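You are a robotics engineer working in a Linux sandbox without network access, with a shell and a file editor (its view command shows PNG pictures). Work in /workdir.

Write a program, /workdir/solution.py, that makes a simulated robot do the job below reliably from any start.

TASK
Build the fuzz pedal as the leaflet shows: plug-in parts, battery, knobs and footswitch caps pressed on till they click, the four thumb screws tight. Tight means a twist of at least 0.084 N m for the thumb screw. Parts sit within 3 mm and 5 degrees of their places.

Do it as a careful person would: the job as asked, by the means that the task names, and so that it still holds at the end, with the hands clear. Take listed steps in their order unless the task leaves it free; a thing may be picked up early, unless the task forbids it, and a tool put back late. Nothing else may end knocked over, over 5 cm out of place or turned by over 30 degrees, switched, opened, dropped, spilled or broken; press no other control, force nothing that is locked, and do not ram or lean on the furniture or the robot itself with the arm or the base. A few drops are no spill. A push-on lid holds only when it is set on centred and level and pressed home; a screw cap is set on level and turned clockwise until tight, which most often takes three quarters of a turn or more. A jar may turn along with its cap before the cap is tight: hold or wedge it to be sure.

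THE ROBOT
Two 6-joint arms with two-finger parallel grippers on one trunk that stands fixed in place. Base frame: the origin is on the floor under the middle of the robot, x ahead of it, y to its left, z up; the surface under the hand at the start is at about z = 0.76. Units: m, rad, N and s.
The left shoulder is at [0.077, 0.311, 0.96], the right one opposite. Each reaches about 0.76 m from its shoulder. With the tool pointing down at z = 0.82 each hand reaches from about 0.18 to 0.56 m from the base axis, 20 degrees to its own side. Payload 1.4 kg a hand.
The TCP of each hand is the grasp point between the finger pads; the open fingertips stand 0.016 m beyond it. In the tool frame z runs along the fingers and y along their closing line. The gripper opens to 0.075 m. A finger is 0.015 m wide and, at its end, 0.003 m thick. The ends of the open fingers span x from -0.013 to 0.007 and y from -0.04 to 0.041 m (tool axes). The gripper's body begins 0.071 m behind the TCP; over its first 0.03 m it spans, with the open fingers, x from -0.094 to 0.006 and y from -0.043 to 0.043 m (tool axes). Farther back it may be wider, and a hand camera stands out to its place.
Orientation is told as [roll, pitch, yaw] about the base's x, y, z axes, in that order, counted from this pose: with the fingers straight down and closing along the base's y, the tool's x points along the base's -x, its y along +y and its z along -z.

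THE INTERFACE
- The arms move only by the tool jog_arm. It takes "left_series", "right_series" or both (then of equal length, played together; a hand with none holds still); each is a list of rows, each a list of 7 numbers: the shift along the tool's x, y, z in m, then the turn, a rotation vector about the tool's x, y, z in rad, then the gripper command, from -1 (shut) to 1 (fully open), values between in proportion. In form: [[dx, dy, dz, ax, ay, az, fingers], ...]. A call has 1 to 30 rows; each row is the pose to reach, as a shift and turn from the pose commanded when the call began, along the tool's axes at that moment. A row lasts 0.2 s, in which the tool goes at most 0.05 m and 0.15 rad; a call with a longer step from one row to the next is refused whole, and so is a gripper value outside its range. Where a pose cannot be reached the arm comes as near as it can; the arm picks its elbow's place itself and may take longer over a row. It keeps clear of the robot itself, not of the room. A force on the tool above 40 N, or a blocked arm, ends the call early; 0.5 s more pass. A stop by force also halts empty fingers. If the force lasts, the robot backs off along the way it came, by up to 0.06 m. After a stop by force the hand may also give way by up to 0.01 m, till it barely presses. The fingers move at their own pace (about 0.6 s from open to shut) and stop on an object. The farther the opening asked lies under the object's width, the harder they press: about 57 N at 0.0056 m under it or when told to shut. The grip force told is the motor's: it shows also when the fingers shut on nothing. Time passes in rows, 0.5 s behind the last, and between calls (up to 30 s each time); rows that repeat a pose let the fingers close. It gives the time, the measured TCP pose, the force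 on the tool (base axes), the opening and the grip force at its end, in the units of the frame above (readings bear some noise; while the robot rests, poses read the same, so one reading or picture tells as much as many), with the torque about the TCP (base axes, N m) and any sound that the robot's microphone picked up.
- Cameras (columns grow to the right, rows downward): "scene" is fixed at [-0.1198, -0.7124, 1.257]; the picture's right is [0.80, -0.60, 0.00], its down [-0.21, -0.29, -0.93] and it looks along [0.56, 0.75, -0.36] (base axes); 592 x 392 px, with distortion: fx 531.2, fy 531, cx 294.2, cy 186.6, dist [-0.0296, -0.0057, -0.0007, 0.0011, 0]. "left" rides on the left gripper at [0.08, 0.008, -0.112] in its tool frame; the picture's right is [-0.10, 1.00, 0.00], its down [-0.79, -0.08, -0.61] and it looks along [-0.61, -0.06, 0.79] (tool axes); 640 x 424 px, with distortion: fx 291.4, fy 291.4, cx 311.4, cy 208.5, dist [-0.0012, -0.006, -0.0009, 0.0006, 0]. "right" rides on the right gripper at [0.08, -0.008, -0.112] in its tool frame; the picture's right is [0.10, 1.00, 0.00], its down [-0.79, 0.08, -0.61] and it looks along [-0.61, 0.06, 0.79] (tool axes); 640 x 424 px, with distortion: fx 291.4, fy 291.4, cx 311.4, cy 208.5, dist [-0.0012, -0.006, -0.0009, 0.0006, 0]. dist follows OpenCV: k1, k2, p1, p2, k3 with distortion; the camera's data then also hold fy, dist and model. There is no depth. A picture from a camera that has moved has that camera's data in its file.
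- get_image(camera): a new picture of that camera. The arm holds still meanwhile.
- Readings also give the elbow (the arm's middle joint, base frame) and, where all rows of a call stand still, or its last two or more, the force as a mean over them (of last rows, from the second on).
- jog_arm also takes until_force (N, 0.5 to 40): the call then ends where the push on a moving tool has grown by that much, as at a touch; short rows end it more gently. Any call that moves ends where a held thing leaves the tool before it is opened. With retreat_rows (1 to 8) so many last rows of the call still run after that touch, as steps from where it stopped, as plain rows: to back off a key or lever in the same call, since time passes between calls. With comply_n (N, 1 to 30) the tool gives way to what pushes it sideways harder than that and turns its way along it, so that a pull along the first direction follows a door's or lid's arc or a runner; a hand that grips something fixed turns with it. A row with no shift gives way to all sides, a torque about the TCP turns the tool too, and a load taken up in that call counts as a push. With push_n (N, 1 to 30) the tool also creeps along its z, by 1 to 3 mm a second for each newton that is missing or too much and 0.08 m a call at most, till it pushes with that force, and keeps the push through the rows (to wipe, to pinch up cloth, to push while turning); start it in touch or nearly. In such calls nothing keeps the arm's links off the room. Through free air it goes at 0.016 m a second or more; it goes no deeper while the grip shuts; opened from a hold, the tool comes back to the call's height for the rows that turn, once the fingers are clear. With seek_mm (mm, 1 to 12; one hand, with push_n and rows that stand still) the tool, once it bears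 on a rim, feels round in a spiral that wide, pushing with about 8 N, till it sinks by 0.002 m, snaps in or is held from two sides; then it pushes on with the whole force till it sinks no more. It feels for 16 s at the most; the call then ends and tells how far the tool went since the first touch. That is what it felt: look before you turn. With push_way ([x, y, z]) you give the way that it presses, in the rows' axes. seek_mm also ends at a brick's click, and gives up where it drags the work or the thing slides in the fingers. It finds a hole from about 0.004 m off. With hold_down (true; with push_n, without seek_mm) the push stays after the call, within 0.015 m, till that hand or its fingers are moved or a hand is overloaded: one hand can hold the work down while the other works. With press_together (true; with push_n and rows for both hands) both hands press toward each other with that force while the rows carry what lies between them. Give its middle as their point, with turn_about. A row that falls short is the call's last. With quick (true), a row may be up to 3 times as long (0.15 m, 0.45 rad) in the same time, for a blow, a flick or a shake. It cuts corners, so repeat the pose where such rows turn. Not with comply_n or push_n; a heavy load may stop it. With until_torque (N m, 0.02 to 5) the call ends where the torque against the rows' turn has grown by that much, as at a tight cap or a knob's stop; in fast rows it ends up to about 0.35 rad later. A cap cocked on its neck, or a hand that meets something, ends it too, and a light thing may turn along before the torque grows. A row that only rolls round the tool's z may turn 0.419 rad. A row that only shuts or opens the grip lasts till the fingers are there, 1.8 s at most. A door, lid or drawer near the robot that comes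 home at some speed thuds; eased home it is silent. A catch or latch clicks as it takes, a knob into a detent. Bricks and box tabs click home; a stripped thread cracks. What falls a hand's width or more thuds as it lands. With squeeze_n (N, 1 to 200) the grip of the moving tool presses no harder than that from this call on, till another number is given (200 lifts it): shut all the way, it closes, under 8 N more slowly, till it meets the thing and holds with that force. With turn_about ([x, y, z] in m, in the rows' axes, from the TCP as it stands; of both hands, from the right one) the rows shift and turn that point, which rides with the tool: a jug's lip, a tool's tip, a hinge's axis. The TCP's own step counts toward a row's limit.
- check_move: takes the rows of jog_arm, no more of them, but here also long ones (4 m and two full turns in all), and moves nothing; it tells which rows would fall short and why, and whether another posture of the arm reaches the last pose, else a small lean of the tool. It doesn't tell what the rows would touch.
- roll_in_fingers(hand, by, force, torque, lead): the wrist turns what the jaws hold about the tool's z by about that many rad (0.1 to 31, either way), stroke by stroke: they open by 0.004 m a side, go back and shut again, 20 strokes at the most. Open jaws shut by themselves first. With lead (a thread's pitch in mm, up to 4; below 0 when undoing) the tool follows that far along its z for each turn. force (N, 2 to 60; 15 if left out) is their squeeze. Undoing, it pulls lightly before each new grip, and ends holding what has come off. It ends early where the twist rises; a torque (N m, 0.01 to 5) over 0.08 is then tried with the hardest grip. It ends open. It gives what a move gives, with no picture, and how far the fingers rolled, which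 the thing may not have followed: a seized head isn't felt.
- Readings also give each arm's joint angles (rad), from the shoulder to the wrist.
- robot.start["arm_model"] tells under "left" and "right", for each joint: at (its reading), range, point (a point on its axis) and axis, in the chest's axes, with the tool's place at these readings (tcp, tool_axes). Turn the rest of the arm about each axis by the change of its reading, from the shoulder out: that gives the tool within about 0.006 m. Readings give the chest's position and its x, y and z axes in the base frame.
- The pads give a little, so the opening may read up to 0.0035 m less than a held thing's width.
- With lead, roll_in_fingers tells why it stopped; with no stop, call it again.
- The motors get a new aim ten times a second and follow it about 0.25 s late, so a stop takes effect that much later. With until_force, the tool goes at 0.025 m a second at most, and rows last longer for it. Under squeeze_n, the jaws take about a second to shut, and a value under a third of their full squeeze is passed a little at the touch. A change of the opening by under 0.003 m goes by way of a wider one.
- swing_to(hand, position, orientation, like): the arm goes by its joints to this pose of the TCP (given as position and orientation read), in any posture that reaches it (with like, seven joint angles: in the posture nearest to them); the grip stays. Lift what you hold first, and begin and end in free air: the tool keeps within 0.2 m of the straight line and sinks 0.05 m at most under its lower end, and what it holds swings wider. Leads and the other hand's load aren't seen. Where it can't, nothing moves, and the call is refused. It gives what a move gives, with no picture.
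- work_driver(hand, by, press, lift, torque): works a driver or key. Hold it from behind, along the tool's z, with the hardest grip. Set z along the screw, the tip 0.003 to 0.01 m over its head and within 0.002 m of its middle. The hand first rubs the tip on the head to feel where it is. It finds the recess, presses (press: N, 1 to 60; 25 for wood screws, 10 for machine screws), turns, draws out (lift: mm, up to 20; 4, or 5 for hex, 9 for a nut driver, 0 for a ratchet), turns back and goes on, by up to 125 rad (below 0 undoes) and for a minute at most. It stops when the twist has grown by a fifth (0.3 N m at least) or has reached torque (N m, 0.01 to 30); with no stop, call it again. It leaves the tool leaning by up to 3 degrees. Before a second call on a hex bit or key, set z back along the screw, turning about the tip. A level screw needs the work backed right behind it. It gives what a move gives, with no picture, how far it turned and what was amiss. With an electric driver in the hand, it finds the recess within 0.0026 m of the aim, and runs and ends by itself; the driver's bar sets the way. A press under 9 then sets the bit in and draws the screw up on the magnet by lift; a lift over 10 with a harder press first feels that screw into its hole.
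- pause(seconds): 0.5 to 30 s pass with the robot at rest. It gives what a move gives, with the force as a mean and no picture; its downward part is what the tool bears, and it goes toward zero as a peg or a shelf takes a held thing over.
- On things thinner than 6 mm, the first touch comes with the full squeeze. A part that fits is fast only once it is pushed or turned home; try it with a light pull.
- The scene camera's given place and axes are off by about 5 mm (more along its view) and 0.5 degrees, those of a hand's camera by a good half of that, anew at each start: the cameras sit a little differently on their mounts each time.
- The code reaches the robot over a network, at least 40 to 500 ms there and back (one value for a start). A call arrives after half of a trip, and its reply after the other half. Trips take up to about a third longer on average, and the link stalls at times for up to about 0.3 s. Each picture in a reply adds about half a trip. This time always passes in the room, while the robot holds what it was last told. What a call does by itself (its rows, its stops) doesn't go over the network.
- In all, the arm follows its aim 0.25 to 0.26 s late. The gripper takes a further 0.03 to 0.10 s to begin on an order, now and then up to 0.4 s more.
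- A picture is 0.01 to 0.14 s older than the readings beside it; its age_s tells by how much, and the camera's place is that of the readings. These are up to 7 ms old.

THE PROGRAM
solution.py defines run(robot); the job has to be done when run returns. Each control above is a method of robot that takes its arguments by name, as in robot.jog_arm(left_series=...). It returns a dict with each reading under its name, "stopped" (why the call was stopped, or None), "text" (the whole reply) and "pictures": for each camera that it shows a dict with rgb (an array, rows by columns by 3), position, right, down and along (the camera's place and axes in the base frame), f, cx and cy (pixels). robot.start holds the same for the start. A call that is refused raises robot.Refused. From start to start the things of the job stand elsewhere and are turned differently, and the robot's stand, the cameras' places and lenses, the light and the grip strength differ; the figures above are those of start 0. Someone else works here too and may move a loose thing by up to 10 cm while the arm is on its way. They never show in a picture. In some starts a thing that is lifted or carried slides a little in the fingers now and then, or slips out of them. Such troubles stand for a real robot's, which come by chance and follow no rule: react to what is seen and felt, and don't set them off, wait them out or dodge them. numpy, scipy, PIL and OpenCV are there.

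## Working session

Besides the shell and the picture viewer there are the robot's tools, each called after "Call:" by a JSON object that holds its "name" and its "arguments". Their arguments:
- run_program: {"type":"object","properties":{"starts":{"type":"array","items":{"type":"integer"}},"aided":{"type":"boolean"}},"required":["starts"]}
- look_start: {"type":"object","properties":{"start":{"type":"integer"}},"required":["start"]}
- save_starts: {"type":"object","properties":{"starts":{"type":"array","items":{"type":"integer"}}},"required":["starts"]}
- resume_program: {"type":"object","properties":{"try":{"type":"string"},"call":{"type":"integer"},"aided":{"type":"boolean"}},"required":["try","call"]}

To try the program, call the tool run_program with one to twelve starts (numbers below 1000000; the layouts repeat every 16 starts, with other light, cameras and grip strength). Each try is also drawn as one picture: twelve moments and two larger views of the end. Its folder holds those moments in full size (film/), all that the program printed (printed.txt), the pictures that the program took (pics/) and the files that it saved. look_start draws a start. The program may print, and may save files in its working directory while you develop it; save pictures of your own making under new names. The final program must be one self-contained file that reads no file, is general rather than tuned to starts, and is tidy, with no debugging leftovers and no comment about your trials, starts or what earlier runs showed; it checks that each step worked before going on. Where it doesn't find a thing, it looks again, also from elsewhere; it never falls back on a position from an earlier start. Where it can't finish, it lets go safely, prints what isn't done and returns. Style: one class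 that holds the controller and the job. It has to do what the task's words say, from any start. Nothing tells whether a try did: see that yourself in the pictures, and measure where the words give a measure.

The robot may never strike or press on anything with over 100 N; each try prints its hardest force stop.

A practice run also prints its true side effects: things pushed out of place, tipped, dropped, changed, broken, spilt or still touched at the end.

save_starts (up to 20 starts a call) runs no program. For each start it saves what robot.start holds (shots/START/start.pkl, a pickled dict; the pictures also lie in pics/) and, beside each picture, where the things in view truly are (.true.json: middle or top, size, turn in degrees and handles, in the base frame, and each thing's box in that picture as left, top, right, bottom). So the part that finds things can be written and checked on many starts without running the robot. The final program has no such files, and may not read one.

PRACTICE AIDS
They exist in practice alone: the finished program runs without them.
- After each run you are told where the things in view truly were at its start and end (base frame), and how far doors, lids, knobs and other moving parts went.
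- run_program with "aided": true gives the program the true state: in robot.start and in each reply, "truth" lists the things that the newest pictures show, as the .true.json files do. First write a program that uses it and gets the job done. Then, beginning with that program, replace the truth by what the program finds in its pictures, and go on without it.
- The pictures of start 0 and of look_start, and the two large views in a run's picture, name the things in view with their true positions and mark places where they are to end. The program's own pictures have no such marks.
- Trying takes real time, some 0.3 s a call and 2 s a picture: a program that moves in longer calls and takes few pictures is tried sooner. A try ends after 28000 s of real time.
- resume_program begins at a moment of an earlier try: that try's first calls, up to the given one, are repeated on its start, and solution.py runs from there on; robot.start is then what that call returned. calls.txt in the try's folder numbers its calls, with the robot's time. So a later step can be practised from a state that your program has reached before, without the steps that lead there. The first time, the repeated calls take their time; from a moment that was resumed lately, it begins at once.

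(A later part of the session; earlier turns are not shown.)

```bash
cd /workdir; cat src/d_belief.py src/c_kit.py
```

```text
class Setback(Exception):
    """A step did not work out."""


class PedalBuilder:
    """Keeps one estimate of the arms' errors and of every thing's pose, and does the job with it."""

    def __init__(self, robot):
        self.robot = robot
        self.shapes = make_shapes()
        self.estimate, self.covariance = np.zeros(0), np.zeros((0, 0))
        self.things, self.views, self.hands = [], [], []
        self.left, self.right = self.add_hand("left"), self.add_hand("right")
        self.table = self.add("table")
        self.put(self.table, None, frame((0.45, 0, TABLE_HEIGHT)), doubt(0.01, 3, 0.08, 0.01))
        self.clicked = False
        self.pedal = self.add("enclosure")
        for hand in self.hands:
            hand.plate, hand.tray, *hand.parts = [self.add(name) for name in KIT[hand.side]]
        self.note(robot.start)

    # ------------------------------------------------------------ the estimate
    # A thing's pose is kept relative to its parent: the table, another thing or a hand.

    def new_slot(self, size):
        self.estimate = np.r_[self.estimate, np.zeros(size)]
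        self.covariance = np.pad(self.covariance, (0, size))
        return slice(len(self.estimate) - size, len(self.estimate))

    def add(self, name):
        thing = Record(name=name, shape=self.shapes[name], slot=self.new_slot(6), parent=None, pose=None, tilt=0.0, fitted=False)
        self.things.append(thing)
        return thing

    def add_hand(self, side):
        """A hand's share of the estimate: its joints' offsets, their slack and their sag under load."""
        start = self.robot.start
        arm, tool = make_arm(start, side), self.read_pose(start, side)
        hand = Record(name="hand", side=side, arm=arm, slot=self.new_slot(18), parent=None, command=tool,
                      joints=joints_for(arm, tool), trail=joints_for(arm, tool), opening=WIDEST,
                      lead=np.outer([-1, 1], JOINT_FRICTION + JOINT_PLAY),
                      mount=inverse(tool) @ make_view(start["pictures"][side]).read, held=None, adrift=False)
        self.estimate[hand.slot][12:] = JOINT_SAG
        self.covariance[hand.slot, hand.slot] = np.diag(np.square([*JOINT_OFFSET, *JOINT_SLACK, *JOINT_SAG_DOUBT]))
        self.hands.append(hand)
        self.refresh()
        hand.camera = self.add("camera")
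        self.put(hand.camera, hand, hand.pose @ hand.mount, doubt(3, 3, 0.22, 0.22))
        return hand

    @staticmethod
    def read_pose(reply, side):
        return frame(reply[side + "_position"], Rotation.from_euler("xyz", reply[side + "_orientation"]).as_matrix() @ TOOL_DOWN)

    def note(self, reply):
        self.clicked |= "snap" in str(reply.get("heard"))
        for hand in self.hands:
            hand.width, hand.force = reply[hand.side + "_width"], np.array(reply[hand.side + "_ft_force"])
            hand.twist = reply[hand.side + "_ft_torque"][2]
            hand.motors = [float(angle) for angle in reply[hand.side + "_joint angles"]]
            hand.shape = gripper_shape(round(hand.width / MM * 5) / 5)
            self.note_pose(hand, self.read_pose(reply, hand.side))

    def note_pose(self, hand, read):
        """Takes a new reading of the tool; what was known of the slack fades as the joints move."""
        hand.read = read
        joints = np.clip(hand.trail, *joints_for(hand.arm, read) + np.outer([-1, 1], JOINT_PLAY))
        moved = np.abs(joints - hand.joints)
        kept = np.exp(-moved / 0.15)
        offsets, slack = hand.slot.start + np.arange(12).reshape(2, 6)
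        self.estimate[slack] *= kept
        self.covariance[slack] *= kept[:, None]
        self.covariance[:, slack] *= kept
        self.covariance[slack, slack] += (1 - kept ** 2) * JOINT_SLACK ** 2
        self.covariance[offsets, offsets] += moved * 0.0004 ** 2
        hand.joints = hand.trail = joints
        self.refresh()

    def joint_errors(self, hand, true):
        """How the hand's share of the estimate adds up to its joints' errors in this posture."""
        return np.hstack([np.eye(6), np.eye(6), np.diag(gravity_loads(hand.arm, true))])

    def refresh(self):
        for hand in self.hands:
            share = self.estimate[hand.slot]
            hand.errors = self.joint_errors(hand, hand.joints + share[:6])
            hand.true = hand.joints + hand.errors @ share
            hand.pose = tool_pose(hand.arm, hand.true)

        def refresh_children(parent):
            for thing in self.things + self.views:
                if thing.parent is parent and thing.pose is not None:
                    thing.local = nudged(frame(thing.pivot), self.estimate[thing.slot]) @ shifted(thing.anchor, -thing.pivot)
                    thing.pose = thing.local if parent is None else parent.pose @ thing.local
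                    refresh_children(thing)

        for root in (None, *self.hands):
            refresh_children(root)

    def dependence(self, thing, point):
        """How a frame that rides on the thing at this point depends on the estimate."""
        rows = np.zeros((6, len(self.estimate)))
        while thing is not None:
            if thing.name == "hand":
                rows[:, thing.slot] = arm_jacobian(thing.arm, thing.true, point) @ thing.errors
            else:
                base = np.eye(4) if thing.parent is None else thing.parent.pose
                rows[:, thing.slot] = carried(point - apply(base, thing.pivot), base[:3, :3])
            thing = thing.parent
        return rows

    def relation(self, thing, other):
        return self.dependence(thing, thing.pose[:3, 3]) - self.dependence(other, thing.pose[:3, 3])

    def put(self, thing, parent, pose, covariance, pivot=(0, 0, 0)):
        """Sets a thing's pose afresh, known that well about the pivot and along its parent's axes."""
        self.estimate[thing.slot] = self.covariance[thing.slot] = self.covariance[:, thing.slot] = 0
        self.covariance[thing.slot, thing.slot] = covariance
        thing.parent, thing.pose = parent, pose
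        thing.anchor = pose if parent is None else inverse(parent.pose) @ pose
        thing.pivot = apply(thing.anchor, pivot)
        self.refresh()

    def attach(self, thing, parent, like=None):
        """Lets a thing ride on a new parent from where it is, or from where `like` is."""
        like = like or thing
        rows = carried(axes=np.eye(3) if parent is None else parent.pose[:3, :3]).T @ self.relation(like, parent)
        cross = rows @ self.covariance
        own = cross @ rows.T
        self.put(thing, parent, like.pose, own)
        cross[:, thing.slot] = own
        self.covariance[thing.slot], self.covariance[:, thing.slot] = cross, cross.T

    def loosen(self, thing, covariance):
        lever = carried(thing.pivot - thing.local[:3, 3])
        self.covariance[thing.slot, thing.slot] += lever @ covariance @ lever.T

    def absorb(self, thing, other, relative, information, pull=np.zeros(6)):
        """Takes in that the thing has this pose relative to the other, known that well along the other's axes."""
        before = self.estimate.copy()
        for attempt in range(4):
            rows = carried(axes=other.pose[:3, :3]).T @ self.relation(thing, other)
            miss = step_between(inverse(other.pose) @ thing.pose, relative)
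            cross = self.covariance @ rows.T
            gain = cross @ np.linalg.inv(np.eye(6) + information @ rows @ cross)
            after = before + gain @ (information @ (miss + rows @ (self.estimate - before)) + pull)
            change, self.estimate = np.abs(after - self.estimate).max(), after
            self.refresh()
            if change < 0.01:
                break
        self.covariance -= gain @ information @ cross.T
        self.covariance = (self.covariance + self.covariance.T) / 2
        for hand in self.hands:
            offsets = hand.slot.start + np.arange(6)
            self.covariance[offsets, offsets] += np.square(0.05 * (self.estimate - before)[offsets]).sum()
        for each in self.things + self.views:
            if each.pose is not None:
                each.anchor, self.estimate[each.slot] = each.local, 0

    # ------------------------------------------------------------ seeing

    def known(self, *names):
        return [thing for thing in self.things if thing.pose is not None and thing.name in names]

    def others(self, *left_out):
        return [thing for thing in self.things if thing.pose is not None and thing.name not in ("table", "camera")
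                and not any(thing is each for each in left_out)]

    def blockers(self, view, thing, point):
        """What may hide the thing, if it is near this point; the gripper stands as it did in the view."""
        found = [] if thing.name == "hand" else [(view.gripper, view.pose @ view.tool, 0.7 * MM)]
        sight = view.pose[:3, 3] - point
        for other in self.others(thing):
            away = apply(other.pose, other.shape.middle) - point
            near = np.linalg.norm(away - sight * np.clip(away @ sight / (sight @ sight), 0, 1))
            if near < other.shape.reach + thing.shape.reach and (view is self.views[-1] or other.parent.name != "hand"):
                found.append((other.shape, other.pose, 0.0))
        return found

    def look(self, hand, *things):
        """Takes a picture and fits the fingers, the large things and the named ones to it."""
        view = make_view(self.robot.get_image(camera=hand.side)["pictures"][hand.side])
        view.slot = self.views.pop(0).slot if len(self.views) >= VIEWS_KEPT else self.new_slot(6)
        view.hand, view.gripper, view.tints, view.fits = hand, hand.shape, {}, {}
        self.attach(view, None, like=hand.camera)
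        self.views.append(view)
        if hand.held is None and hand.width > 10 * MM:
            self.measure(view, hand)
        view.tool = inverse(view.pose) @ hand.pose
        for thing in self.known(*LANDMARKS):
            if thing.parent.name != "hand" and not any(thing is each for each in things):
                if np.linalg.norm(thing.pose[:3, 3] - view.pose[:3, 3]) < 0.36 and self.spread(thing, view) < 8 * MM:
                    self.measure(view, thing)
        return all([self.measure(view, thing) for thing in things])

    def spread(self, thing, other):
        """How poorly the thing's place is known relative to the other."""
        rows = self.relation(thing, other)[:3]
        return np.sqrt(np.trace(rows @ self.covariance @ rows.T) / 2)

    def measure(self, view, thing):
        """Fits the thing to the view's edges and, if they bear it out, takes the result in."""
        rows = self.relation(thing, view)
        covariance = rows @ self.covariance @ rows.T + doubt(0.15, 0.15, 0.08, 0.08)
        sights = [(view, self.blockers(view, thing, thing.pose[:3, 3]))]
        fit = match(sights, thing.shape, thing.pose, 1.5 * covariance)
        if fit.count < (40 if thing.name in LANDMARKS else 14):
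            return False
        if fit.support < LEAST_SUPPORT + 0.13:
            wider = match(sights, thing.shape, thing.pose, 4 * covariance + doubt(2, 1.5, 0.5, 1))
            fit = wider if wider.merit > fit.merit + 0.07 * fit.count else fit
        step = step_between(thing.pose, fit.pose)
        fit.surprise = np.sqrt(step @ np.linalg.solve(covariance, step))
        view.fits[id(thing)] = fit
        fit.taken = fit.support >= LEAST_SUPPORT + 0.1 * (fit.surprise > 4.5)
        if not fit.taken:
            return False
        if fit.surprise > 4.5 and thing.name != "hand":
            step = carried(axes=thing.parent.pose[:3, :3]).T @ step
            self.loosen(thing, np.outer(step, step) / 8)
        self.take_in(view, thing, fit)
        return True

    def take_in(self, view, thing, fit):
        """Takes in a fit, but trusts it no further than edges can be placed in a picture."""
        sight = apply(fit.pose, thing.shape.middle) - view.pose[:3, 3]
        pixel = np.linalg.norm(sight) / view.focal[0]
        floor = np.diag(np.repeat([0.15 * pixel, 0.4 * pixel / thing.shape.reach], 3) ** 2)
        floor[:3, :3] += np.outer(sight, sight) * ((0.2 * pixel / thing.shape.reach) ** 2 + 0.005 ** 2)
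        damping = np.linalg.inv(np.eye(6) + fit.information @ floor)
        axes = carried(axes=view.pose[:3, :3])
        self.absorb(thing, view, inverse(view.pose) @ fit.pose, axes.T @ damping @ fit.information @ axes,
                    axes.T @ damping @ fit.pull)


# ---------------------------------------------------------------- the kit and the gripper, in mm
# In a thing's own frame x points away from the builder and z up, as it stands in the finished pedal.

@functools.lru_cache(maxsize=64)
def gripper_shape(opening):
    parts = block(-42, 0, 52, opening / 2 + 32, -71, -57) + block(-44, 0, 52, 45, -125, -71)
    for side in (-1, 1):
        def at(x, out, z):
            return x, side * (opening / 2 + out), z

        levels = [[at(x, out, z) for x in (far, 7.1) for out in (0, thick)]
                  for far, thick, z in ((-5, 2.8, FINGER_END), (-25.5, 7.5, -12.6), (-60, 26, -57))]
        parts += solid(levels[0] + levels[1]) + solid(levels[1] + levels[2])
        parts += path(at(-26.6, 0, -14), at(-5, 0, 14.4), at(7.1, 0, 14.3), at(7.1, 2.73, 14.3),
                      at(7.1, 7.45, -12.55), at(7.1, 17.24, -36), spacing=2.0)
    return make_shape(parts)


def lattice(corners, spacing):
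    """Points all over the faces of a solid with eight corners."""
    corners = corners.reshape(2, 2, 2, 3)
    counts = [int(np.linalg.norm(np.diff(corners, axis=axis), axis=-1).max() / spacing) + 2 for axis in range(3)]
    shares = np.array(list(itertools.product(*(np.linspace(0, 1, count) for count in counts))))
    shares = shares[(shares % 1 == 0).any(1)]
    return np.einsum("ni,nj,nk,ijkl->nl", *(np.c_[1 - share, share] for share in shares.T), corners)


@functools.cache
def gripper_points(opening):
    return np.vstack([lattice(corners, spacing * MM) for corners, spacing in zip(gripper_shape(opening).corners, (12, 12, 4, 7, 4, 7))])


def camera_shape():
    return make_shape(block(0, 0, 24, 24, -27, 3))


def tray_parts():
    return block(0, 0, 105, 95.2, -26, 0) + rect(0, 0, 100.2, 90.3, 0) + rect(0, 0, 105, 95.2, -1.1)


def parts_tray_shape():
    parts = tray_parts() + box(-73.5, 0, 6.8, 11.5, 0, 5.4) + box(-24.5, -48, 6.8, 11.5, 0, 5.4)
    for side in (-1, 1):
        for y in (side * 34, side * 68):
            parts += cylinder(-73.5, y, 5.7, 0, 5.4) + circle(-73.5, y, 3.3, 5.4)
        parts += block(56, side * 30, 36, 4, 0, 10)
    return make_shape(parts)


def panel_tray_shape():
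    return make_shape(tray_parts() + [part for y in (-72, -24, 24, 72) for part in cylinder(-86.3, y, 4.8, 0, 9.6)])


def enclosure_shape():
    parts = block(0, 0, 59, 72.5, 0, 5) + rect(0, 0, 59, 72.5, 35) + rect(0, 0, 59, 72.5, 2)
    for a in (-1, 1):
        parts += block(a * 57.5, 0, 1.5, 72.5, 0, 35) + block(0, a * 71, 59, 1.5, 0, 35)
        parts += line((a * 56, -59.5, 35), (a * 56, 59.5, 35)) + line((-46, a * 69.5, 35), (46, a * 69.5, 35))
        for b in (-1, 1):
            parts += block(a * 52.5, b * 66, 6.5, 6.5, 0, 35) + circle(a * 51, b * 64.5, 2.2, 35)
            parts += path((a * 56, b * 59.5, 35), (a * 46, b * 59.5, 35), (a * 46, b * 69.5, 35))
            parts += line((a * 59, b * 72.5, 2), (a * 59, b * 72.5, 35), 5)
        parts += cylinder(-7.3, a * 46.3, 3.2, 5, 8.7, "gold") + cylinder(46.4, a * 46.3, 3.2, 5, 8.7, "gold")
        parts += cylinder(-7.3, a * 46.3, 1.6, 8.7, 18, foot=False)
        parts += block(-36.5 + a * 15.1, 0, 1.1, 28.1, 5, 10, "black") + block(-36.5, a * 27, 16.2, 1.1, 5, 10, "black")
    return make_shape(parts + rect(-36.5, 0, 16.2, 28.1, 10) + rect(-36.5, 0, 16.2, 28.1, 5))


def board_shape():
    parts = box(0, 0, 33, 52.2, -1.6, 0, "green", foot=False) + circle(-26.3, 46, 2.2, 0) + circle(-26.3, -46, 2.2, 0)
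    for x in (0.7, -22.3):
        parts += box(x, 0, 5.9, 10.4, 0, 5.4, "black")
        parts += cylinder(x, 31, 5.5, 0, 5.5, "black") + cylinder(x, -31, 5.5, 0, 5.5, "black")
    for y in (-36, 0, 36):
        parts += box(22.6, y, 5.7, 5.7, 0, 11, "silver") + cylinder(22.6, y, 2.9, 11, 39.7, "silver", foot=False)
    return make_shape(parts)


def panel_parts():
    parts = box(0, 0, 59.3, 72.7, -2.7, 0, "purple") + box(0, 0, 2, 29.7, 0, 19.4)
    for side in (-1, 1):
        parts += circle(51.2, side * 64.6, 2.7, 0) + circle(-51.2, side * 64.6, 2.7, 0) + circle(41.3, side * 36, 4.8, 0)
        parts += cylinder(-30, side * 42.1, 4.5, 2.5, 16.6, foot=False) + peg(-30, side * 42.1, 7, 0, 2.5)
        parts += block(-30, side * 42.1, 6, 6, -13, -2)
    return parts + circle(41.3, 0, 4.8, 0)


def pedal_shape():
    shafts = [part for y in (-36, 0, 36) for part in cylinder(41, y, 2.7, 0, 13.4, foot=False)]
    return make_shape(panel_parts() + shafts + block(0, 0, 59, 72.5, -40, -2.7))


def make_shapes():
    def can(radius, height, colour):
        return make_shape(cylinder(0, 0, radius, 5.3, height, colour) + cylinder(0, 0, 2.4, 0, 5.3, "pins"))

    def brick(height, colour, pins=()):
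        return make_shape(box(0, 0, 5.35, 9.85, 5.7, height, colour) + box(0, 0, 3.7, 8.2, 0, 5.7)
                          + [part for x in pins for part in block(x, 0, 0.1, 6.9, 1, 5.3, "pins")])

    battery = (block(0, 7.45, 12.7, 16.85, 0, 17, "black") + block(0, -14.9, 12.7, 5.5, 0, 17, "gold")
               + box(0, 1.95, 12.7, 22.35, 0, 17)[1:] + block(0, -22.4, 10, 2.1, 5, 12)
               + path((12.7, -9.4, 0), (12.7, -9.4, 17), (-12.7, -9.4, 17), (-12.7, -9.4, 0), (12.7, -9.4, 0)))
    return {"table": make_shape(block(0, 0, 900, 900, -40, 0)), "camera": camera_shape(),
            "parts tray": parts_tray_shape(), "panel tray": panel_tray_shape(),
            "enclosure": enclosure_shape(), "board": board_shape(), "panel": make_shape(panel_parts()), "pedal": pedal_shape(),
            "capacitor": can(5.3, 18.1, "blue"), "transistor": can(4.85, 14.2, "silver"),
            "chip": brick(11.2, "black", (-3.7, 3.7)), "relay": brick(17.2, "orange"), "battery": make_shape(battery),
            "screw": make_shape(cylinder(0, 0, 6.3, 9.6, 18.1, "gold") + cylinder(0, 0, 2, 0, 9.6)),
            "knob": make_shape(cylinder(0, 0, 10.6, 0, 17.3, "cream", top_radius=9.0)),
            "cap": make_shape(cylinder(0, 0, 11.2, 0, 11, "red", top_radius=9.6))}


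@functools.cache
def resting_turns(name):
    """The ways in which a thing may stand or lie, the upright ones first."""
    def around(tilt, count, period=360):
        return [about_z(yaw) @ turn(np.array(tilt) * DEG) for yaw in np.arange(count) * period / count * DEG]

    if name == "battery":
        return around((0, 0, 0), 36)
    if name in ("chip", "relay"):
        return (around((0, 0, 0), 12, 180) + around((0, 70 if name == "chip" else 90, 0), 20)
                + around((90, 0, 0), 20) + around((180, 0, 0), 10, 180))
    return around((0, 0, 0), 1) + around((0, 90, 0), 20) + around((180, 0, 0), 1)


# Where a thing is pinched: the middle and half size of a box, and the axes along which the fingers may close on it.
# A round thing is pinched across from any side, or by its ends.
HANDLES = {
    "enclosure": [((-57.5, 0, 27), (1.5, 4, 8), "x"), ((-25, 71, 27), (4, 1.5, 8), "y"), ((-25, -71, 27), (4, 1.5, 8), "y")],
    "board": [((22.6, 0, 5.5), (5.7, 5.7, 5.5), "xy")], "battery": [((0, 0, 8.5), (12.7, 24.3, 8.5), "xy")],
    "panel": [((0, 0, 10), (3, 30, 10), "xy")], "pedal": [((0, 0, 10), (3, 30, 10), "xy")],
    "chip": [((0, 0, 8.45), (5.35, 9.85, 2.75), "xy")], "relay": [((0, 0, 11.45), (5.35, 9.85, 5.75), "xy")],
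    "capacitor": [((0, 0, 11.85), (0, 5.3, 6.25), "round"), ((0, 0, 9.05), (2, 9.05, 2), "ends")],
    "transistor": [((0, 0, 9.75), (0, 4.85, 4.2), "round"), ((0, 0, 7.1), (2, 7.1, 2), "ends")],
    "screw": [((0, 0, 13.85), (0, 6.3, 4.25), "round"), ((0, 0, 9.05), (1.6, 9.05, 1.6), "ends")],
    "knob": [((0, 0, 8.6), (0, 10.2, 8.6), "round"), ((0, 0, 8.65), (6, 8.65, 6), "ends")],
    "cap": [((0, 0, 5.5), (0, 10.8, 5.5), "round"), ((0, 0, 5.5), (6.5, 5.5, 6.5), "ends")]}
HANDLE_YAWS = {"x": (90, 270), "y": (0, 180), "xy": (0, 90, 180, 270), "round": (0,), "ends": (0, 180)}


@functools.cache
def grips_for(name):
    """The tool's poses in the thing's frame that pinch a handle, each with its width, firmness and middle of contact.

    They hold just as well after each of the spins about a round thing's axis.
    """
    poses, widths, firmness, contacts = [], [], [], []
    for middle, half, axes in HANDLES[name]:
        most = 60 if name in DECKS else 0 if axes == "ends" else 180
        for yaw in HANDLE_YAWS[axes]:
            across, width = half[1::-1] if yaw % 180 else half[:2]
            face = np.array(list(itertools.product(np.linspace(-across, across, 13 if across else 1), [0],
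                                                   np.linspace(-half[2], half[2], 25))))
            leans, us, zs = np.reshape(np.meshgrid(np.arange(-most, most + 1, 7.5 if across else 2.5), np.arange(-4, 5, 2 if across else 1),
                                                   np.arange(-half[2] - 3, half[2] + 4, max(half[2] / 4.5, 1))), (3, -1))
            rotations = leaning(0 * leans, leans * DEG)
            origins = np.c_[us, 0 * us, zs] - rotations @ (2, 0, FINGER_END - 4)
            x, _, z = np.moveaxis((face - origins[:, None]) @ rotations, -1, 0)
            touching = (z < FINGER_END - 0.8) & (z > -10) & (x < 6.4) & (x > np.maximum(-12, 0.7 * (z - FINGER_END) - 4.3))
            weights = touching / (touching.sum(1, keepdims=True) + 1e-9)
            centres = weights @ face
            spreads = np.sqrt((weights * np.square(face - centres[:, None]).sum(2)).sum(1))
            good = spreads > 1.0
            place = frame(np.array(middle) * MM, (ON_END if axes == "ends" else np.eye(3)) @ about_z(yaw * DEG))
            poses.append(place @ frame(origins[good] * MM, rotations[good]))
            widths.append(np.full(good.sum(), 2 * width * MM))
            askew = np.abs(centres[:, 0]) / 8 if across else np.square(((weights * x).sum(1) - 0.5) / 5)
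            firmness.append((np.minimum(spreads / 3, 1.2) - askew - (axes == "ends"))[good])
            contacts.append(apply(place, centres[good] * MM))
    return Record(poses=np.vstack(poses), widths=np.hstack(widths), firmness=np.hstack(firmness), contacts=np.vstack(contacts),
                  spins=frame(rotation=about_z(np.arange(0, 360, 15 if HANDLES[name][0][2] == "round" else 360) * DEG)))
```

```bash
cd /workdir; cat src/b_sight.py; cat dev/x13.py dev/tr.py dev/ed.py dev/build.py
```

```text
# ---------------------------------------------------------------- pictures

def make_view(picture):
    """A picture without lens distortion, with the camera's pose as it was read and a field of edge directions."""
    matrix = np.array([[picture["f"], 0, picture["cx"]], [0, picture.get("fy", picture["f"]), picture["cy"]], [0, 0, 1]])
    rgb = cv2.undistort(np.ascontiguousarray(picture["rgb"]), matrix, np.array(picture.get("dist", [0.0] * 5), float))
    rgb = cv2.GaussianBlur(rgb.astype(np.float32), (0, 0), 0.6)
    down, across = np.gradient(np.sqrt(rgb + 8), axis=(0, 1))
    strongest = cv2.dilate((across ** 2 + down ** 2).sum(2), np.ones((3, 3)))[..., None]
    field = np.dstack([(across ** 2 - down ** 2).sum(2), 2 * (across * down).sum(2)]) / (strongest + 0.01)
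    field = cv2.GaussianBlur(1.5 * field, (0, 0), 0.7)
    axes = turn(turn_of(np.array([picture["right"], picture["down"], picture["along"]]).T))
    return Record(name="view", rgb=rgb, fields={0: field}, focal=np.diag(matrix)[:2], centre=matrix[:2, 2],
                  size=np.array(rgb.shape[1::-1]), read=frame(picture["position"], axes))


def edge_field(view, blur):
    level = min((0, 1.5, 3, 6), key=lambda each: abs(each - blur))
    if level not in view.fields:
        view.fields[level] = cv2.GaussianBlur(view.fields[0], (0, 0), level) * np.float32(1 + level / 4)
    return view.fields[level]


def project(view, points):
    local = (np.asarray(points) - view.pose[:3, 3]) @ view.pose[:3, :3]
    return local[..., :2] / np.maximum(local[..., 2:], 1e-3) * view.focal + view.centre


def inside(view, pixels, margin=4):
    return ((pixels > margin) & (pixels < view.size - 1 - margin)).all(-1)


def sample(image, pixels):
    """The image's values at the pixels, which come as an array of rows by columns by 2."""
    return cv2.remap(image, np.clip(pixels, -9, 9999).astype(np.float32), None, cv2.INTER_LINEAR)


def painted(view, shape, pose):
    """For each pixel the number of the shape's solid that it shows, or 0."""
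    labels = np.zeros(view.size[::-1], np.uint8)
    solids = [apply(pose, corners) - view.pose[:3, 3] for corners in shape.corners]
    for index in np.argsort([-np.linalg.norm(points.mean(0)) for points in solids]):
        if (solids[index] @ view.pose[:3, 2]).min() > 0.005:
            outline = cv2.convexHull((project(view, solids[index] + view.pose[:3, 3]) * 8).astype(np.int32))
            cv2.fillConvexPoly(labels, outline, int(index) + 1, shift=3)
    return labels


def silhouette(view, shape, pose, grow, colour=None):
    """A mask of the pixels that the shape's solids cover, or those of them that have this colour."""
    part = Record(corners=[corners for corners, each in zip(shape.corners, shape.colours) if colour in (None, each)])
    return cv2.dilate(painted(view, part, pose), np.ones((2 * grow + 1,) * 2, np.uint8)) > 0


def tint(view, colour):
    """How surely each pixel has this colour, from 0 to 1."""
    if colour not in view.tints:
        logs = np.log(view.rgb + 8)
        hue = np.dstack([logs[..., 0] - logs[..., 1], logs[..., 2] - logs[..., 1]])
        if colour in HUES:
            wanted, least, width = np.array(HUES[colour][:2]), *HUES[colour][2:]
            along = hue @ wanted / (wanted @ wanted)
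            stray = hue @ (unit(wanted)[::-1] * [1, -1]) / np.maximum(along, 0.6) / width
            sureness = ramp(along, least - 0.15, least + 0.15) * np.exp(-0.5 * stray ** 4)
        else:
            around = cv2.medianBlur(view.rgb[::4, ::4].astype(np.uint8), 11 if colour == "silver" else 21)
            around = cv2.resize(around, tuple(view.size)) + 8.0
            light = np.log((view.rgb.mean(2) + 8) / around.mean(2))
            rough = cv2.morphologyEx(light, cv2.MORPH_GRADIENT, np.ones((5, 5))) * ramp(light, -0.6, -0.3)
            thin = cv2.blur(cv2.morphologyEx(light, cv2.MORPH_TOPHAT, np.ones((9, 9))), (3, 3))
            sureness = {"black": ramp(-light, 0.25, 0.6), "cream": ramp(light, 0.25, 0.55), "pins": ramp(thin, 0.08, 0.35),
                        "silver": ramp(light, 0.06, 0.3), "sheen": ramp(np.maximum(light, rough), 0.1, 0.35)}[colour]
            sureness *= 1 - ramp(np.linalg.norm(hue, axis=2), 0.22, 0.42)
            if colour in ("silver", "sheen"):
                sureness *= 1 - cv2.dilate(ramp(hue[..., 0] - np.log(around[..., 0] / around[..., 1]), 0.08, 0.16), np.ones((3, 3)))
        view.tints[colour] = sureness.astype(np.float32)
    return view.tints[colour]


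def seen_marks(view, shape, pose, blockers, bold=False, margin=4, index=None):
    """The shape's marks in sight, or those on its long edges: places, pixels and normals in the picture."""
    eye = view.pose[:3, 3]
    sight = unit(shape.points - apply(inverse(pose), eye))
    points = apply(pose, shape.points + unit(sight[:, [1, 0, 2]] * [-1, 1, 0]) * shape.radii[:, None])
    if index is None:
        index = np.nonzero(inside(view, project(view, points), margin) & ((points - eye) @ view.pose[:3, 2] > 0.02)
                           & (np.abs((sight * shape.ways).sum(1)) < 0.98) & (shape.bold | (not bold)))[0]
        for other, other_pose, grown in [(shape, pose, -0.3 * MM), *blockers]:
            back = inverse(other_pose)
            index = index[~hidden_by(other, apply(back, points[index]), apply(back, eye), grown)]
    pixels, ahead = project(view, [points[index], points[index] + shape.ways[index] @ pose[:3, :3].T * MM])
    return Record(view=view, index=index, points=points[index], pixels=pixels, normals=unit((ahead - pixels)[:, ::-1] * [1, -1]))


def lone_share(marks):
    """How much of a stretch of edge each mark has to itself in the picture."""
    return 1 / np.exp(-np.square(marks.pixels[:, None] - marks.pixels).sum(2) / 9).sum(1)


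def mark_jacobian(marks, origin):
    """Pixels that each mark moves along its normal per step of its shape about the origin."""
    view = marks.view
    local = (marks.points - view.pose[:3, 3]) @ view.pose[:3, :3]
    flat = marks.normals * view.focal / local[:, 2:]
    push = np.c_[flat, -(flat * local[:, :2]).sum(1) / local[:, 2]] @ view.pose[:3, :3].T
    return np.c_[push, np.cross(marks.points - origin, push)]


def edge_agreement(marks, origin, steps, blur):
    """For each step of the shape and each mark, how well an edge runs there: 1 at best, 0 by chance."""
    view, (x, y) = marks.view, marks.normals.T
    moves = np.concatenate([np.broadcast_to(np.eye(3)[:, None], (3, len(x), 3)),
                            np.cross(np.eye(3)[:, None], marks.points - origin), [marks.points - view.pose[:3, 3]]])
    lens = view.pose[:3, :3] @ np.array([[view.focal[0], 0, 0], [0, view.focal[1], 0], [*view.centre, 1]])
    steps = np.c_[steps, np.ones(len(steps))].astype(np.float32)
    u, v, depth = (steps @ (moves @ column).astype(np.float32) for column in lens.T)
    depth = np.maximum(depth, 0.01)
    found = cv2.remap(edge_field(view, blur), u / depth, v / depth, cv2.INTER_LINEAR)
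    return found[..., 0] * (x * x - y * y).astype(np.float32) + found[..., 1] * (2 * x * y).astype(np.float32)


def nearest_edges(marks, spread):
    """For each mark the colour edge that best fits it: its offset in pixels and its weight."""
    steps = np.arange(-int(6 * spread) - 3, int(6 * spread) + 4) / 2
    spots = marks.pixels[:, None] + steps[None, :, None] * marks.normals[:, None]
    colours = sum(sample(marks.view.rgb, spots + side * marks.normals[:, None, ::-1] * [1, -1]) for side in (-1, 0, 1)) / 3
    change = np.linalg.norm(colours[:, 2:] - colours[:, :-2], axis=2) / np.sqrt(colours.mean(axis=(1, 2))[:, None] + 8)
    before, here, after = change[:, :-2], change[:, 1:-1], change[:, 2:]
    peak = (here > before) & (here >= after) & (here > 0.22)
    places = steps[2:-2] + np.where(peak, (before - after) / np.minimum(4 * (before + after - 2 * here), -1e-6), 0)
    merit = np.where(peak, here / (here + 0.7), 0) * np.exp(-0.5 * (places / spread) ** 2)
    best = (np.arange(len(merit)), merit.argmax(1))
    return places[best], merit[best]


def match(sights, shape, start, covariance):
    """Fits a shape to the edges in the sights (pairs of view and blockers), from a pose known that well."""
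    def look(bold=False):
        return [marks for marks in (seen_marks(view, shape, pose, blockers, bold) for view, blockers in sights)
                if len(marks.index) > 2]

    def jacobian():
        return np.vstack([mark_jacobian(marks, pose[:3, 3]) for marks in seen])

    pose, prior = start, np.linalg.inv(covariance)
    seen, spread, random = look(), covariance, np.random.default_rng(0)
    for attempt in range(9):
        play = np.sqrt(((jacobian() @ spread) * jacobian()).sum(1).mean()) if seen else 0
        if play < 0.9:
            break
        seen = play > 3 and look(bold=True) or look()
        steps = random.normal(size=(int(min(300 * play, 2500)), 6)) @ np.linalg.cholesky(spread).T
        steps[0] = 0
        away = steps + step_between(start, pose)
        scores = sum(edge_agreement(marks, pose[:3, 3], steps, play / 3).sum(1) for marks in seen)
        best = steps[np.argsort(((away @ prior) * away).sum(1) / 2 - scores)[:12]]
        pose, spread = nudged(pose, best[0]), spread * 0.12 + (best - best[0]).T @ (best - best[0]) / 30
    for spread in (1.3, 1.0, 0.8, 0.7, None):
        seen = look() if spread in (1.3, 0.7) else [seen_marks(marks.view, shape, pose, [], index=marks.index) for marks in seen]
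        if not seen:
            return Record(pose=pose, count=0, support=0.0, merit=0.0)
        rows = jacobian()
        offsets, weights = np.hstack([nearest_edges(marks, spread or 0.7) for marks in seen])
        information, pull = rows.T @ (rows * weights[:, None]) / 0.3, rows.T @ (weights * offsets) / 0.3
        if spread:
            pose = nudged(pose, np.linalg.solve(information + prior, pull - prior @ step_between(start, pose)))
    agreement = np.hstack([edge_agreement(marks, pose[:3, 3], np.zeros((1, 6)), 0)[0] for marks in seen])
    return Record(pose=pose, information=information, pull=pull, count=len(agreement), support=agreement.mean(),
                  merit=(agreement - 0.2) @ np.hstack([lone_share(marks) for marks in seen]))
from tr import *
def a_wind(b,r,n,h,seat,start,end,opening,**k):
    if opening==0: say(b,' wind',seat.strokes,k['squeeze_n'],'T',h.twist,'w',round(h.width*1000,1),'grip',r['right_gripper_force'],'pedal yaw',round(yaw_of(b.pedal.pose)/DEG,1),'off',v3((h.pose[:3,3]-b.around_screw(h,seat,0)[:3,3])*1000))
wrapm('wind',a_wind)
def b_ch(b,h): S.loc=h.held.local.copy()
def a_ch(b,r,n,h):
    s=step_between(S.loc,h.held.local)
    if h.held.name not in DECKS and np.linalg.norm(s[:3])>0.001: say(b,'  SLID',v3(s[:3]*1000),v3(s[3:]/DEG)); snap(b,'slid',[h.held],3)
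wrapm('check_hold',a_ch,b_ch)
def run(robot):
    b=PedalBuilder(Logged(robot))
    try: b.build()
    finally:
        print(*OUT,sep=', '); LOG[0].flush()
        print(*[l.strip() for l in open('log.txt') if re.search('Setback|Not done|is built|crack|thud|SLID',l)][:14],sep=' | ')
"""tracing wrappers (dev only)"""
from runner import *
import re
P=PedalBuilder
def N(b): return getattr(b.robot,'n',0)
LOG=[None]
def say(b,*a):
    if LOG[0] is None: LOG[0]=open('log.txt','w') if isinstance(b.robot,Logged) else sys.stdout
    print(f'{N(b):4d}',*a,file=LOG[0],flush=True)
def checkpoint(b,label=''):
    if isinstance(b.robot,Logged): freeze(b,f'ck{b.robot.n}.pkl'); say(b,'CK',label)
prog.print=lambda *a: (print(*a,file=LOG[0] or sys.stdout,flush=True))
def v3(x): return '['+' '.join(f'{c:.1f}' for c in x)+']'
def mi(b,seat,t):
    if getattr(seat,'place',None) is None or t is None or t.pose is None: return ''
    e=b.miss(seat,t); return v3(e[:3]*1000)+v3(e[3:]/DEG)
def fs(v,t):
    f=v.fits.get(id(t)); return f'{t.name} s{f.support:.2f} n{f.count} u{getattr(f,"surprise",0):.1f}' if f else t.name+' unseen'
def snap(b,tag,things,scale=2.5,pad=40):
    if isinstance(b.robot,Logged):
        try: cv2.imwrite(f'p{N(b):04d}{tag}.jpg',overlay(b,b.views[-1],things,scale=scale,box='auto',pad=pad))
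        except Exception as e: print('snap',e)
def wrapm(name,after=None,before=None):
    f=getattr(P,name,None)
    if f is None: return
    def g(b,*a,**k):
        n=N(b)
        if before: before(b,*a,**k)
        r=f(b,*a,**k)
        if after: after(b,r,n,*a,**k)
        return r
    g.__name__=name; setattr(P,name,g)
S=Record(seat=None,detail=False,fits=None)
def a_cand(b,r,n,t,views,*a):
    if isinstance(b.robot,Logged) and (not r or r[0].merit<17): freeze(b,f'ca{N(b)}_{t.name}.pkl',(t,views,a))
    S.fits=r; say(b,'cand',t.name,' | '.join(f'{f.merit:.0f} s{f.support:.2f} c{f.tinted:.2f} {v3(f.pose[:3,3]*1000)} t{tilt_of(f.pose)/DEG:.0f}' for f in r[:1]),[round(f.merit) for f in r[1:4]])
wrapm('candidates',a_cand)
def a_plan(b,g,n,h,t,*a,**k):
    T=t.pose@g.tool; P2=g.place@g.tool; say(b,'plan',t.name,'direct' if g.direct else 'REST '+ps(g.place),'contact',v3(g.contact*1000),'w',round(g.width*1000,1),'lean',round(np.arccos(min(1,-T[2,2]))/DEG),round(np.arccos(min(1,-P2[2,2]))/DEG),'room',round(g.room*1000))
wrapm('plan',a_plan,lambda b,h,t,*a:(setattr(b,'planned',(t,a)),freeze(b,f'pl{N(b)}.pkl')) if isinstance(b.robot,Logged) and tilt_of(t.pose)>0.2 else 0)
def a_grip(b,r,n,h,t,g): say(b,'gripped',round(h.width*1000,1),'pre:',fs(b.views[-1],t),'calls',N(b)-n)
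wrapm('grip',a_grip)
def a_lift(b,r,n,h,*a): say(b,'lifted',round(h.width*1000,1),fs(b.views[-1],h.held),v3(h.held.local[:3,3]*1000)); snap(b,'lift',[h.held],3)
wrapm('lift',a_lift)
def a_aim(b,r,n,h): v=b.views[-1]; seat=S.seat; say(b,' aim',r,fs(v,seat.base),fs(v,h.held) if h.held.name in DECKS else '',mi(b,seat,h.held)); snap(b,'aim',[h.held,seat.base],2)
wrapm('aim',a_aim)
wrapm('line_up',lambda b,r,n,h,seat,rise,*a:say(b,' lined',N(b)-n,mi(b,seat,h.held)))
def b_enter(b,h,seat): S.seat=seat; S.detail=True
wrapm('enter',lambda b,r,n,h,seat:say(b,'ENTERED',seat.name),b_enter)
def sound(r): return ' '.join(l for l in r['text'].split('\n') if not re.match(r'(clock|(left|right)(_| joints)|chest|truth)',l))[:200]
def a_glide(b,r,n,h,*a,**k):
    if S.detail and h.held is not None and k.get('learning')==0 and a[0][2,3]<h.pose[2,3]+0.002: say(b,'  down',mi(b,S.seat,h.held),v3(h.force))
wrapm('glide',a_glide)
wrapm('push',lambda b,r,n,h,p,f:say(b,'  push',round(np.linalg.norm(f[-1])),mi(b,S.seat,h.held) if h.held else v3(h.pose[:3,3]*1000),v3(h.force)))
def a_jog(b,r,n,h,*a,**k):
    if sound(r) or r['stopped']: say(b,'  !!',r['stopped'],sound(r))
wrapm('jog',a_jog)
def b_let(b,*a): S.detail=False
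wrapm('let_go',None,b_let)
def a_tour(b,r,n,h,tools,*ts):
    for t in ts:
        if r: say(b,'tour',' ; '.join(fs(v,t) for v in r),mi(b,S.seat,t) if S.seat is not None and S.seat.thing is t else ps(t.pose)); snap(b,'tour',[t],3)
wrapm('tour',a_tour)
wrapm('sits',lambda b,r,n,h,seat,hh:(say(b,'sits',r,mi(b,seat,seat.thing),' ; '.join(fs(v,seat.thing) for v in b.views[-2:])),snap(b,'sits',[seat.thing],2)))
wrapm('read_pointer',lambda b,r,n,t,*a:say(b,'pointer',r,round(yaw_of(t.pose)/DEG,1)))
wrapm('find_outline',lambda b,r,n,t,*a:say(b,'outline',t.name,r,ps(t.pose) if r else ''))
wrapm('press_home',lambda b,r,n,*a:say(b,'PRESS_HOME',r))
wrapm('inspect',lambda b,r,n,h,t:snap(b,'insp',[t] if r else [],3) if r else say(b,'NOT THERE'))

def b_insist(b,step,h,*a):
    S.t0=N(b); S.detail=False; say(b,'=====',step.__name__,h.side,a[0].name if a else '',f'cpu {time.process_time():.0f}')
OUT=[]
def a_insist(b,r,n,step,h,*a):
    OUT.append(f"{a[0].name[:4] if a and step.__name__!='tighten' else step.__name__[:5]} {N(b)-n}{'' if r else ' FAILED'}")
    if isinstance(b.robot,Logged): freeze(b,f'ck{b.robot.n}.pkl')
wrapm('insist',a_insist,b_insist)
wrapm('recover',None,lambda b,h:say(b,'RECOVER',h.held.name if h.held else None,round(h.width*1000,1)))
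def truth(b,name,near):
    T=[t for t in (b.robot.truth or []) if name in t['name']] if isinstance(b.robot,Logged) else []
    T=sorted(T,key=lambda t:np.linalg.norm(np.array(t['centre'])-near))
    return f"{T[0]['centre']} yaw {T[0]['yaw']} tilt {T[0]['tilt']}" if T and np.linalg.norm(np.array(T[0]['centre'])-near)<0.04 else '-'
def sub(p,*pairs):
    p=p if '/' in p else '/workdir/src/'+p+'.py'; s=open(p).read()
    for a,b in zip(pairs[::2],pairs[1::2]):
        assert s.count(a)==1,(s.count(a),a); s=s.replace(a,b)
    open(p,'w').write(s)
def cut(p,start,end,new):
    p=p if '/' in p else '/workdir/src/'+p+'.py'; s=open(p).read()
    assert s.count(start)==1,(s.count(start),start); i=s.index(start); j=s.index(end,i+1) if end else len(s)
    open(p,'w').write(s[:i]+new+s[j:])
import glob,os,sys,types
ORDER=['a_geom','b_sight','c_const','c_kit','d_belief','e_find','f_move','g_handle','h_job']
def text(): return ''.join(open(f'/workdir/src/{n}.py').read() for n in ORDER if os.path.exists(f'/workdir/src/{n}.py'))
def load():
    m=types.ModuleType('prog'); sys.modules['prog']=m
    for_tb=f'/tmp/prog_{os.getpid()}.py'; t=text(); open(for_tb,'w').write(t)
    exec(compile(t,for_tb,'exec'),m.__dict__); return m
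if __name__=='__main__': open('/workdir/solution.py','w').write(text())
```

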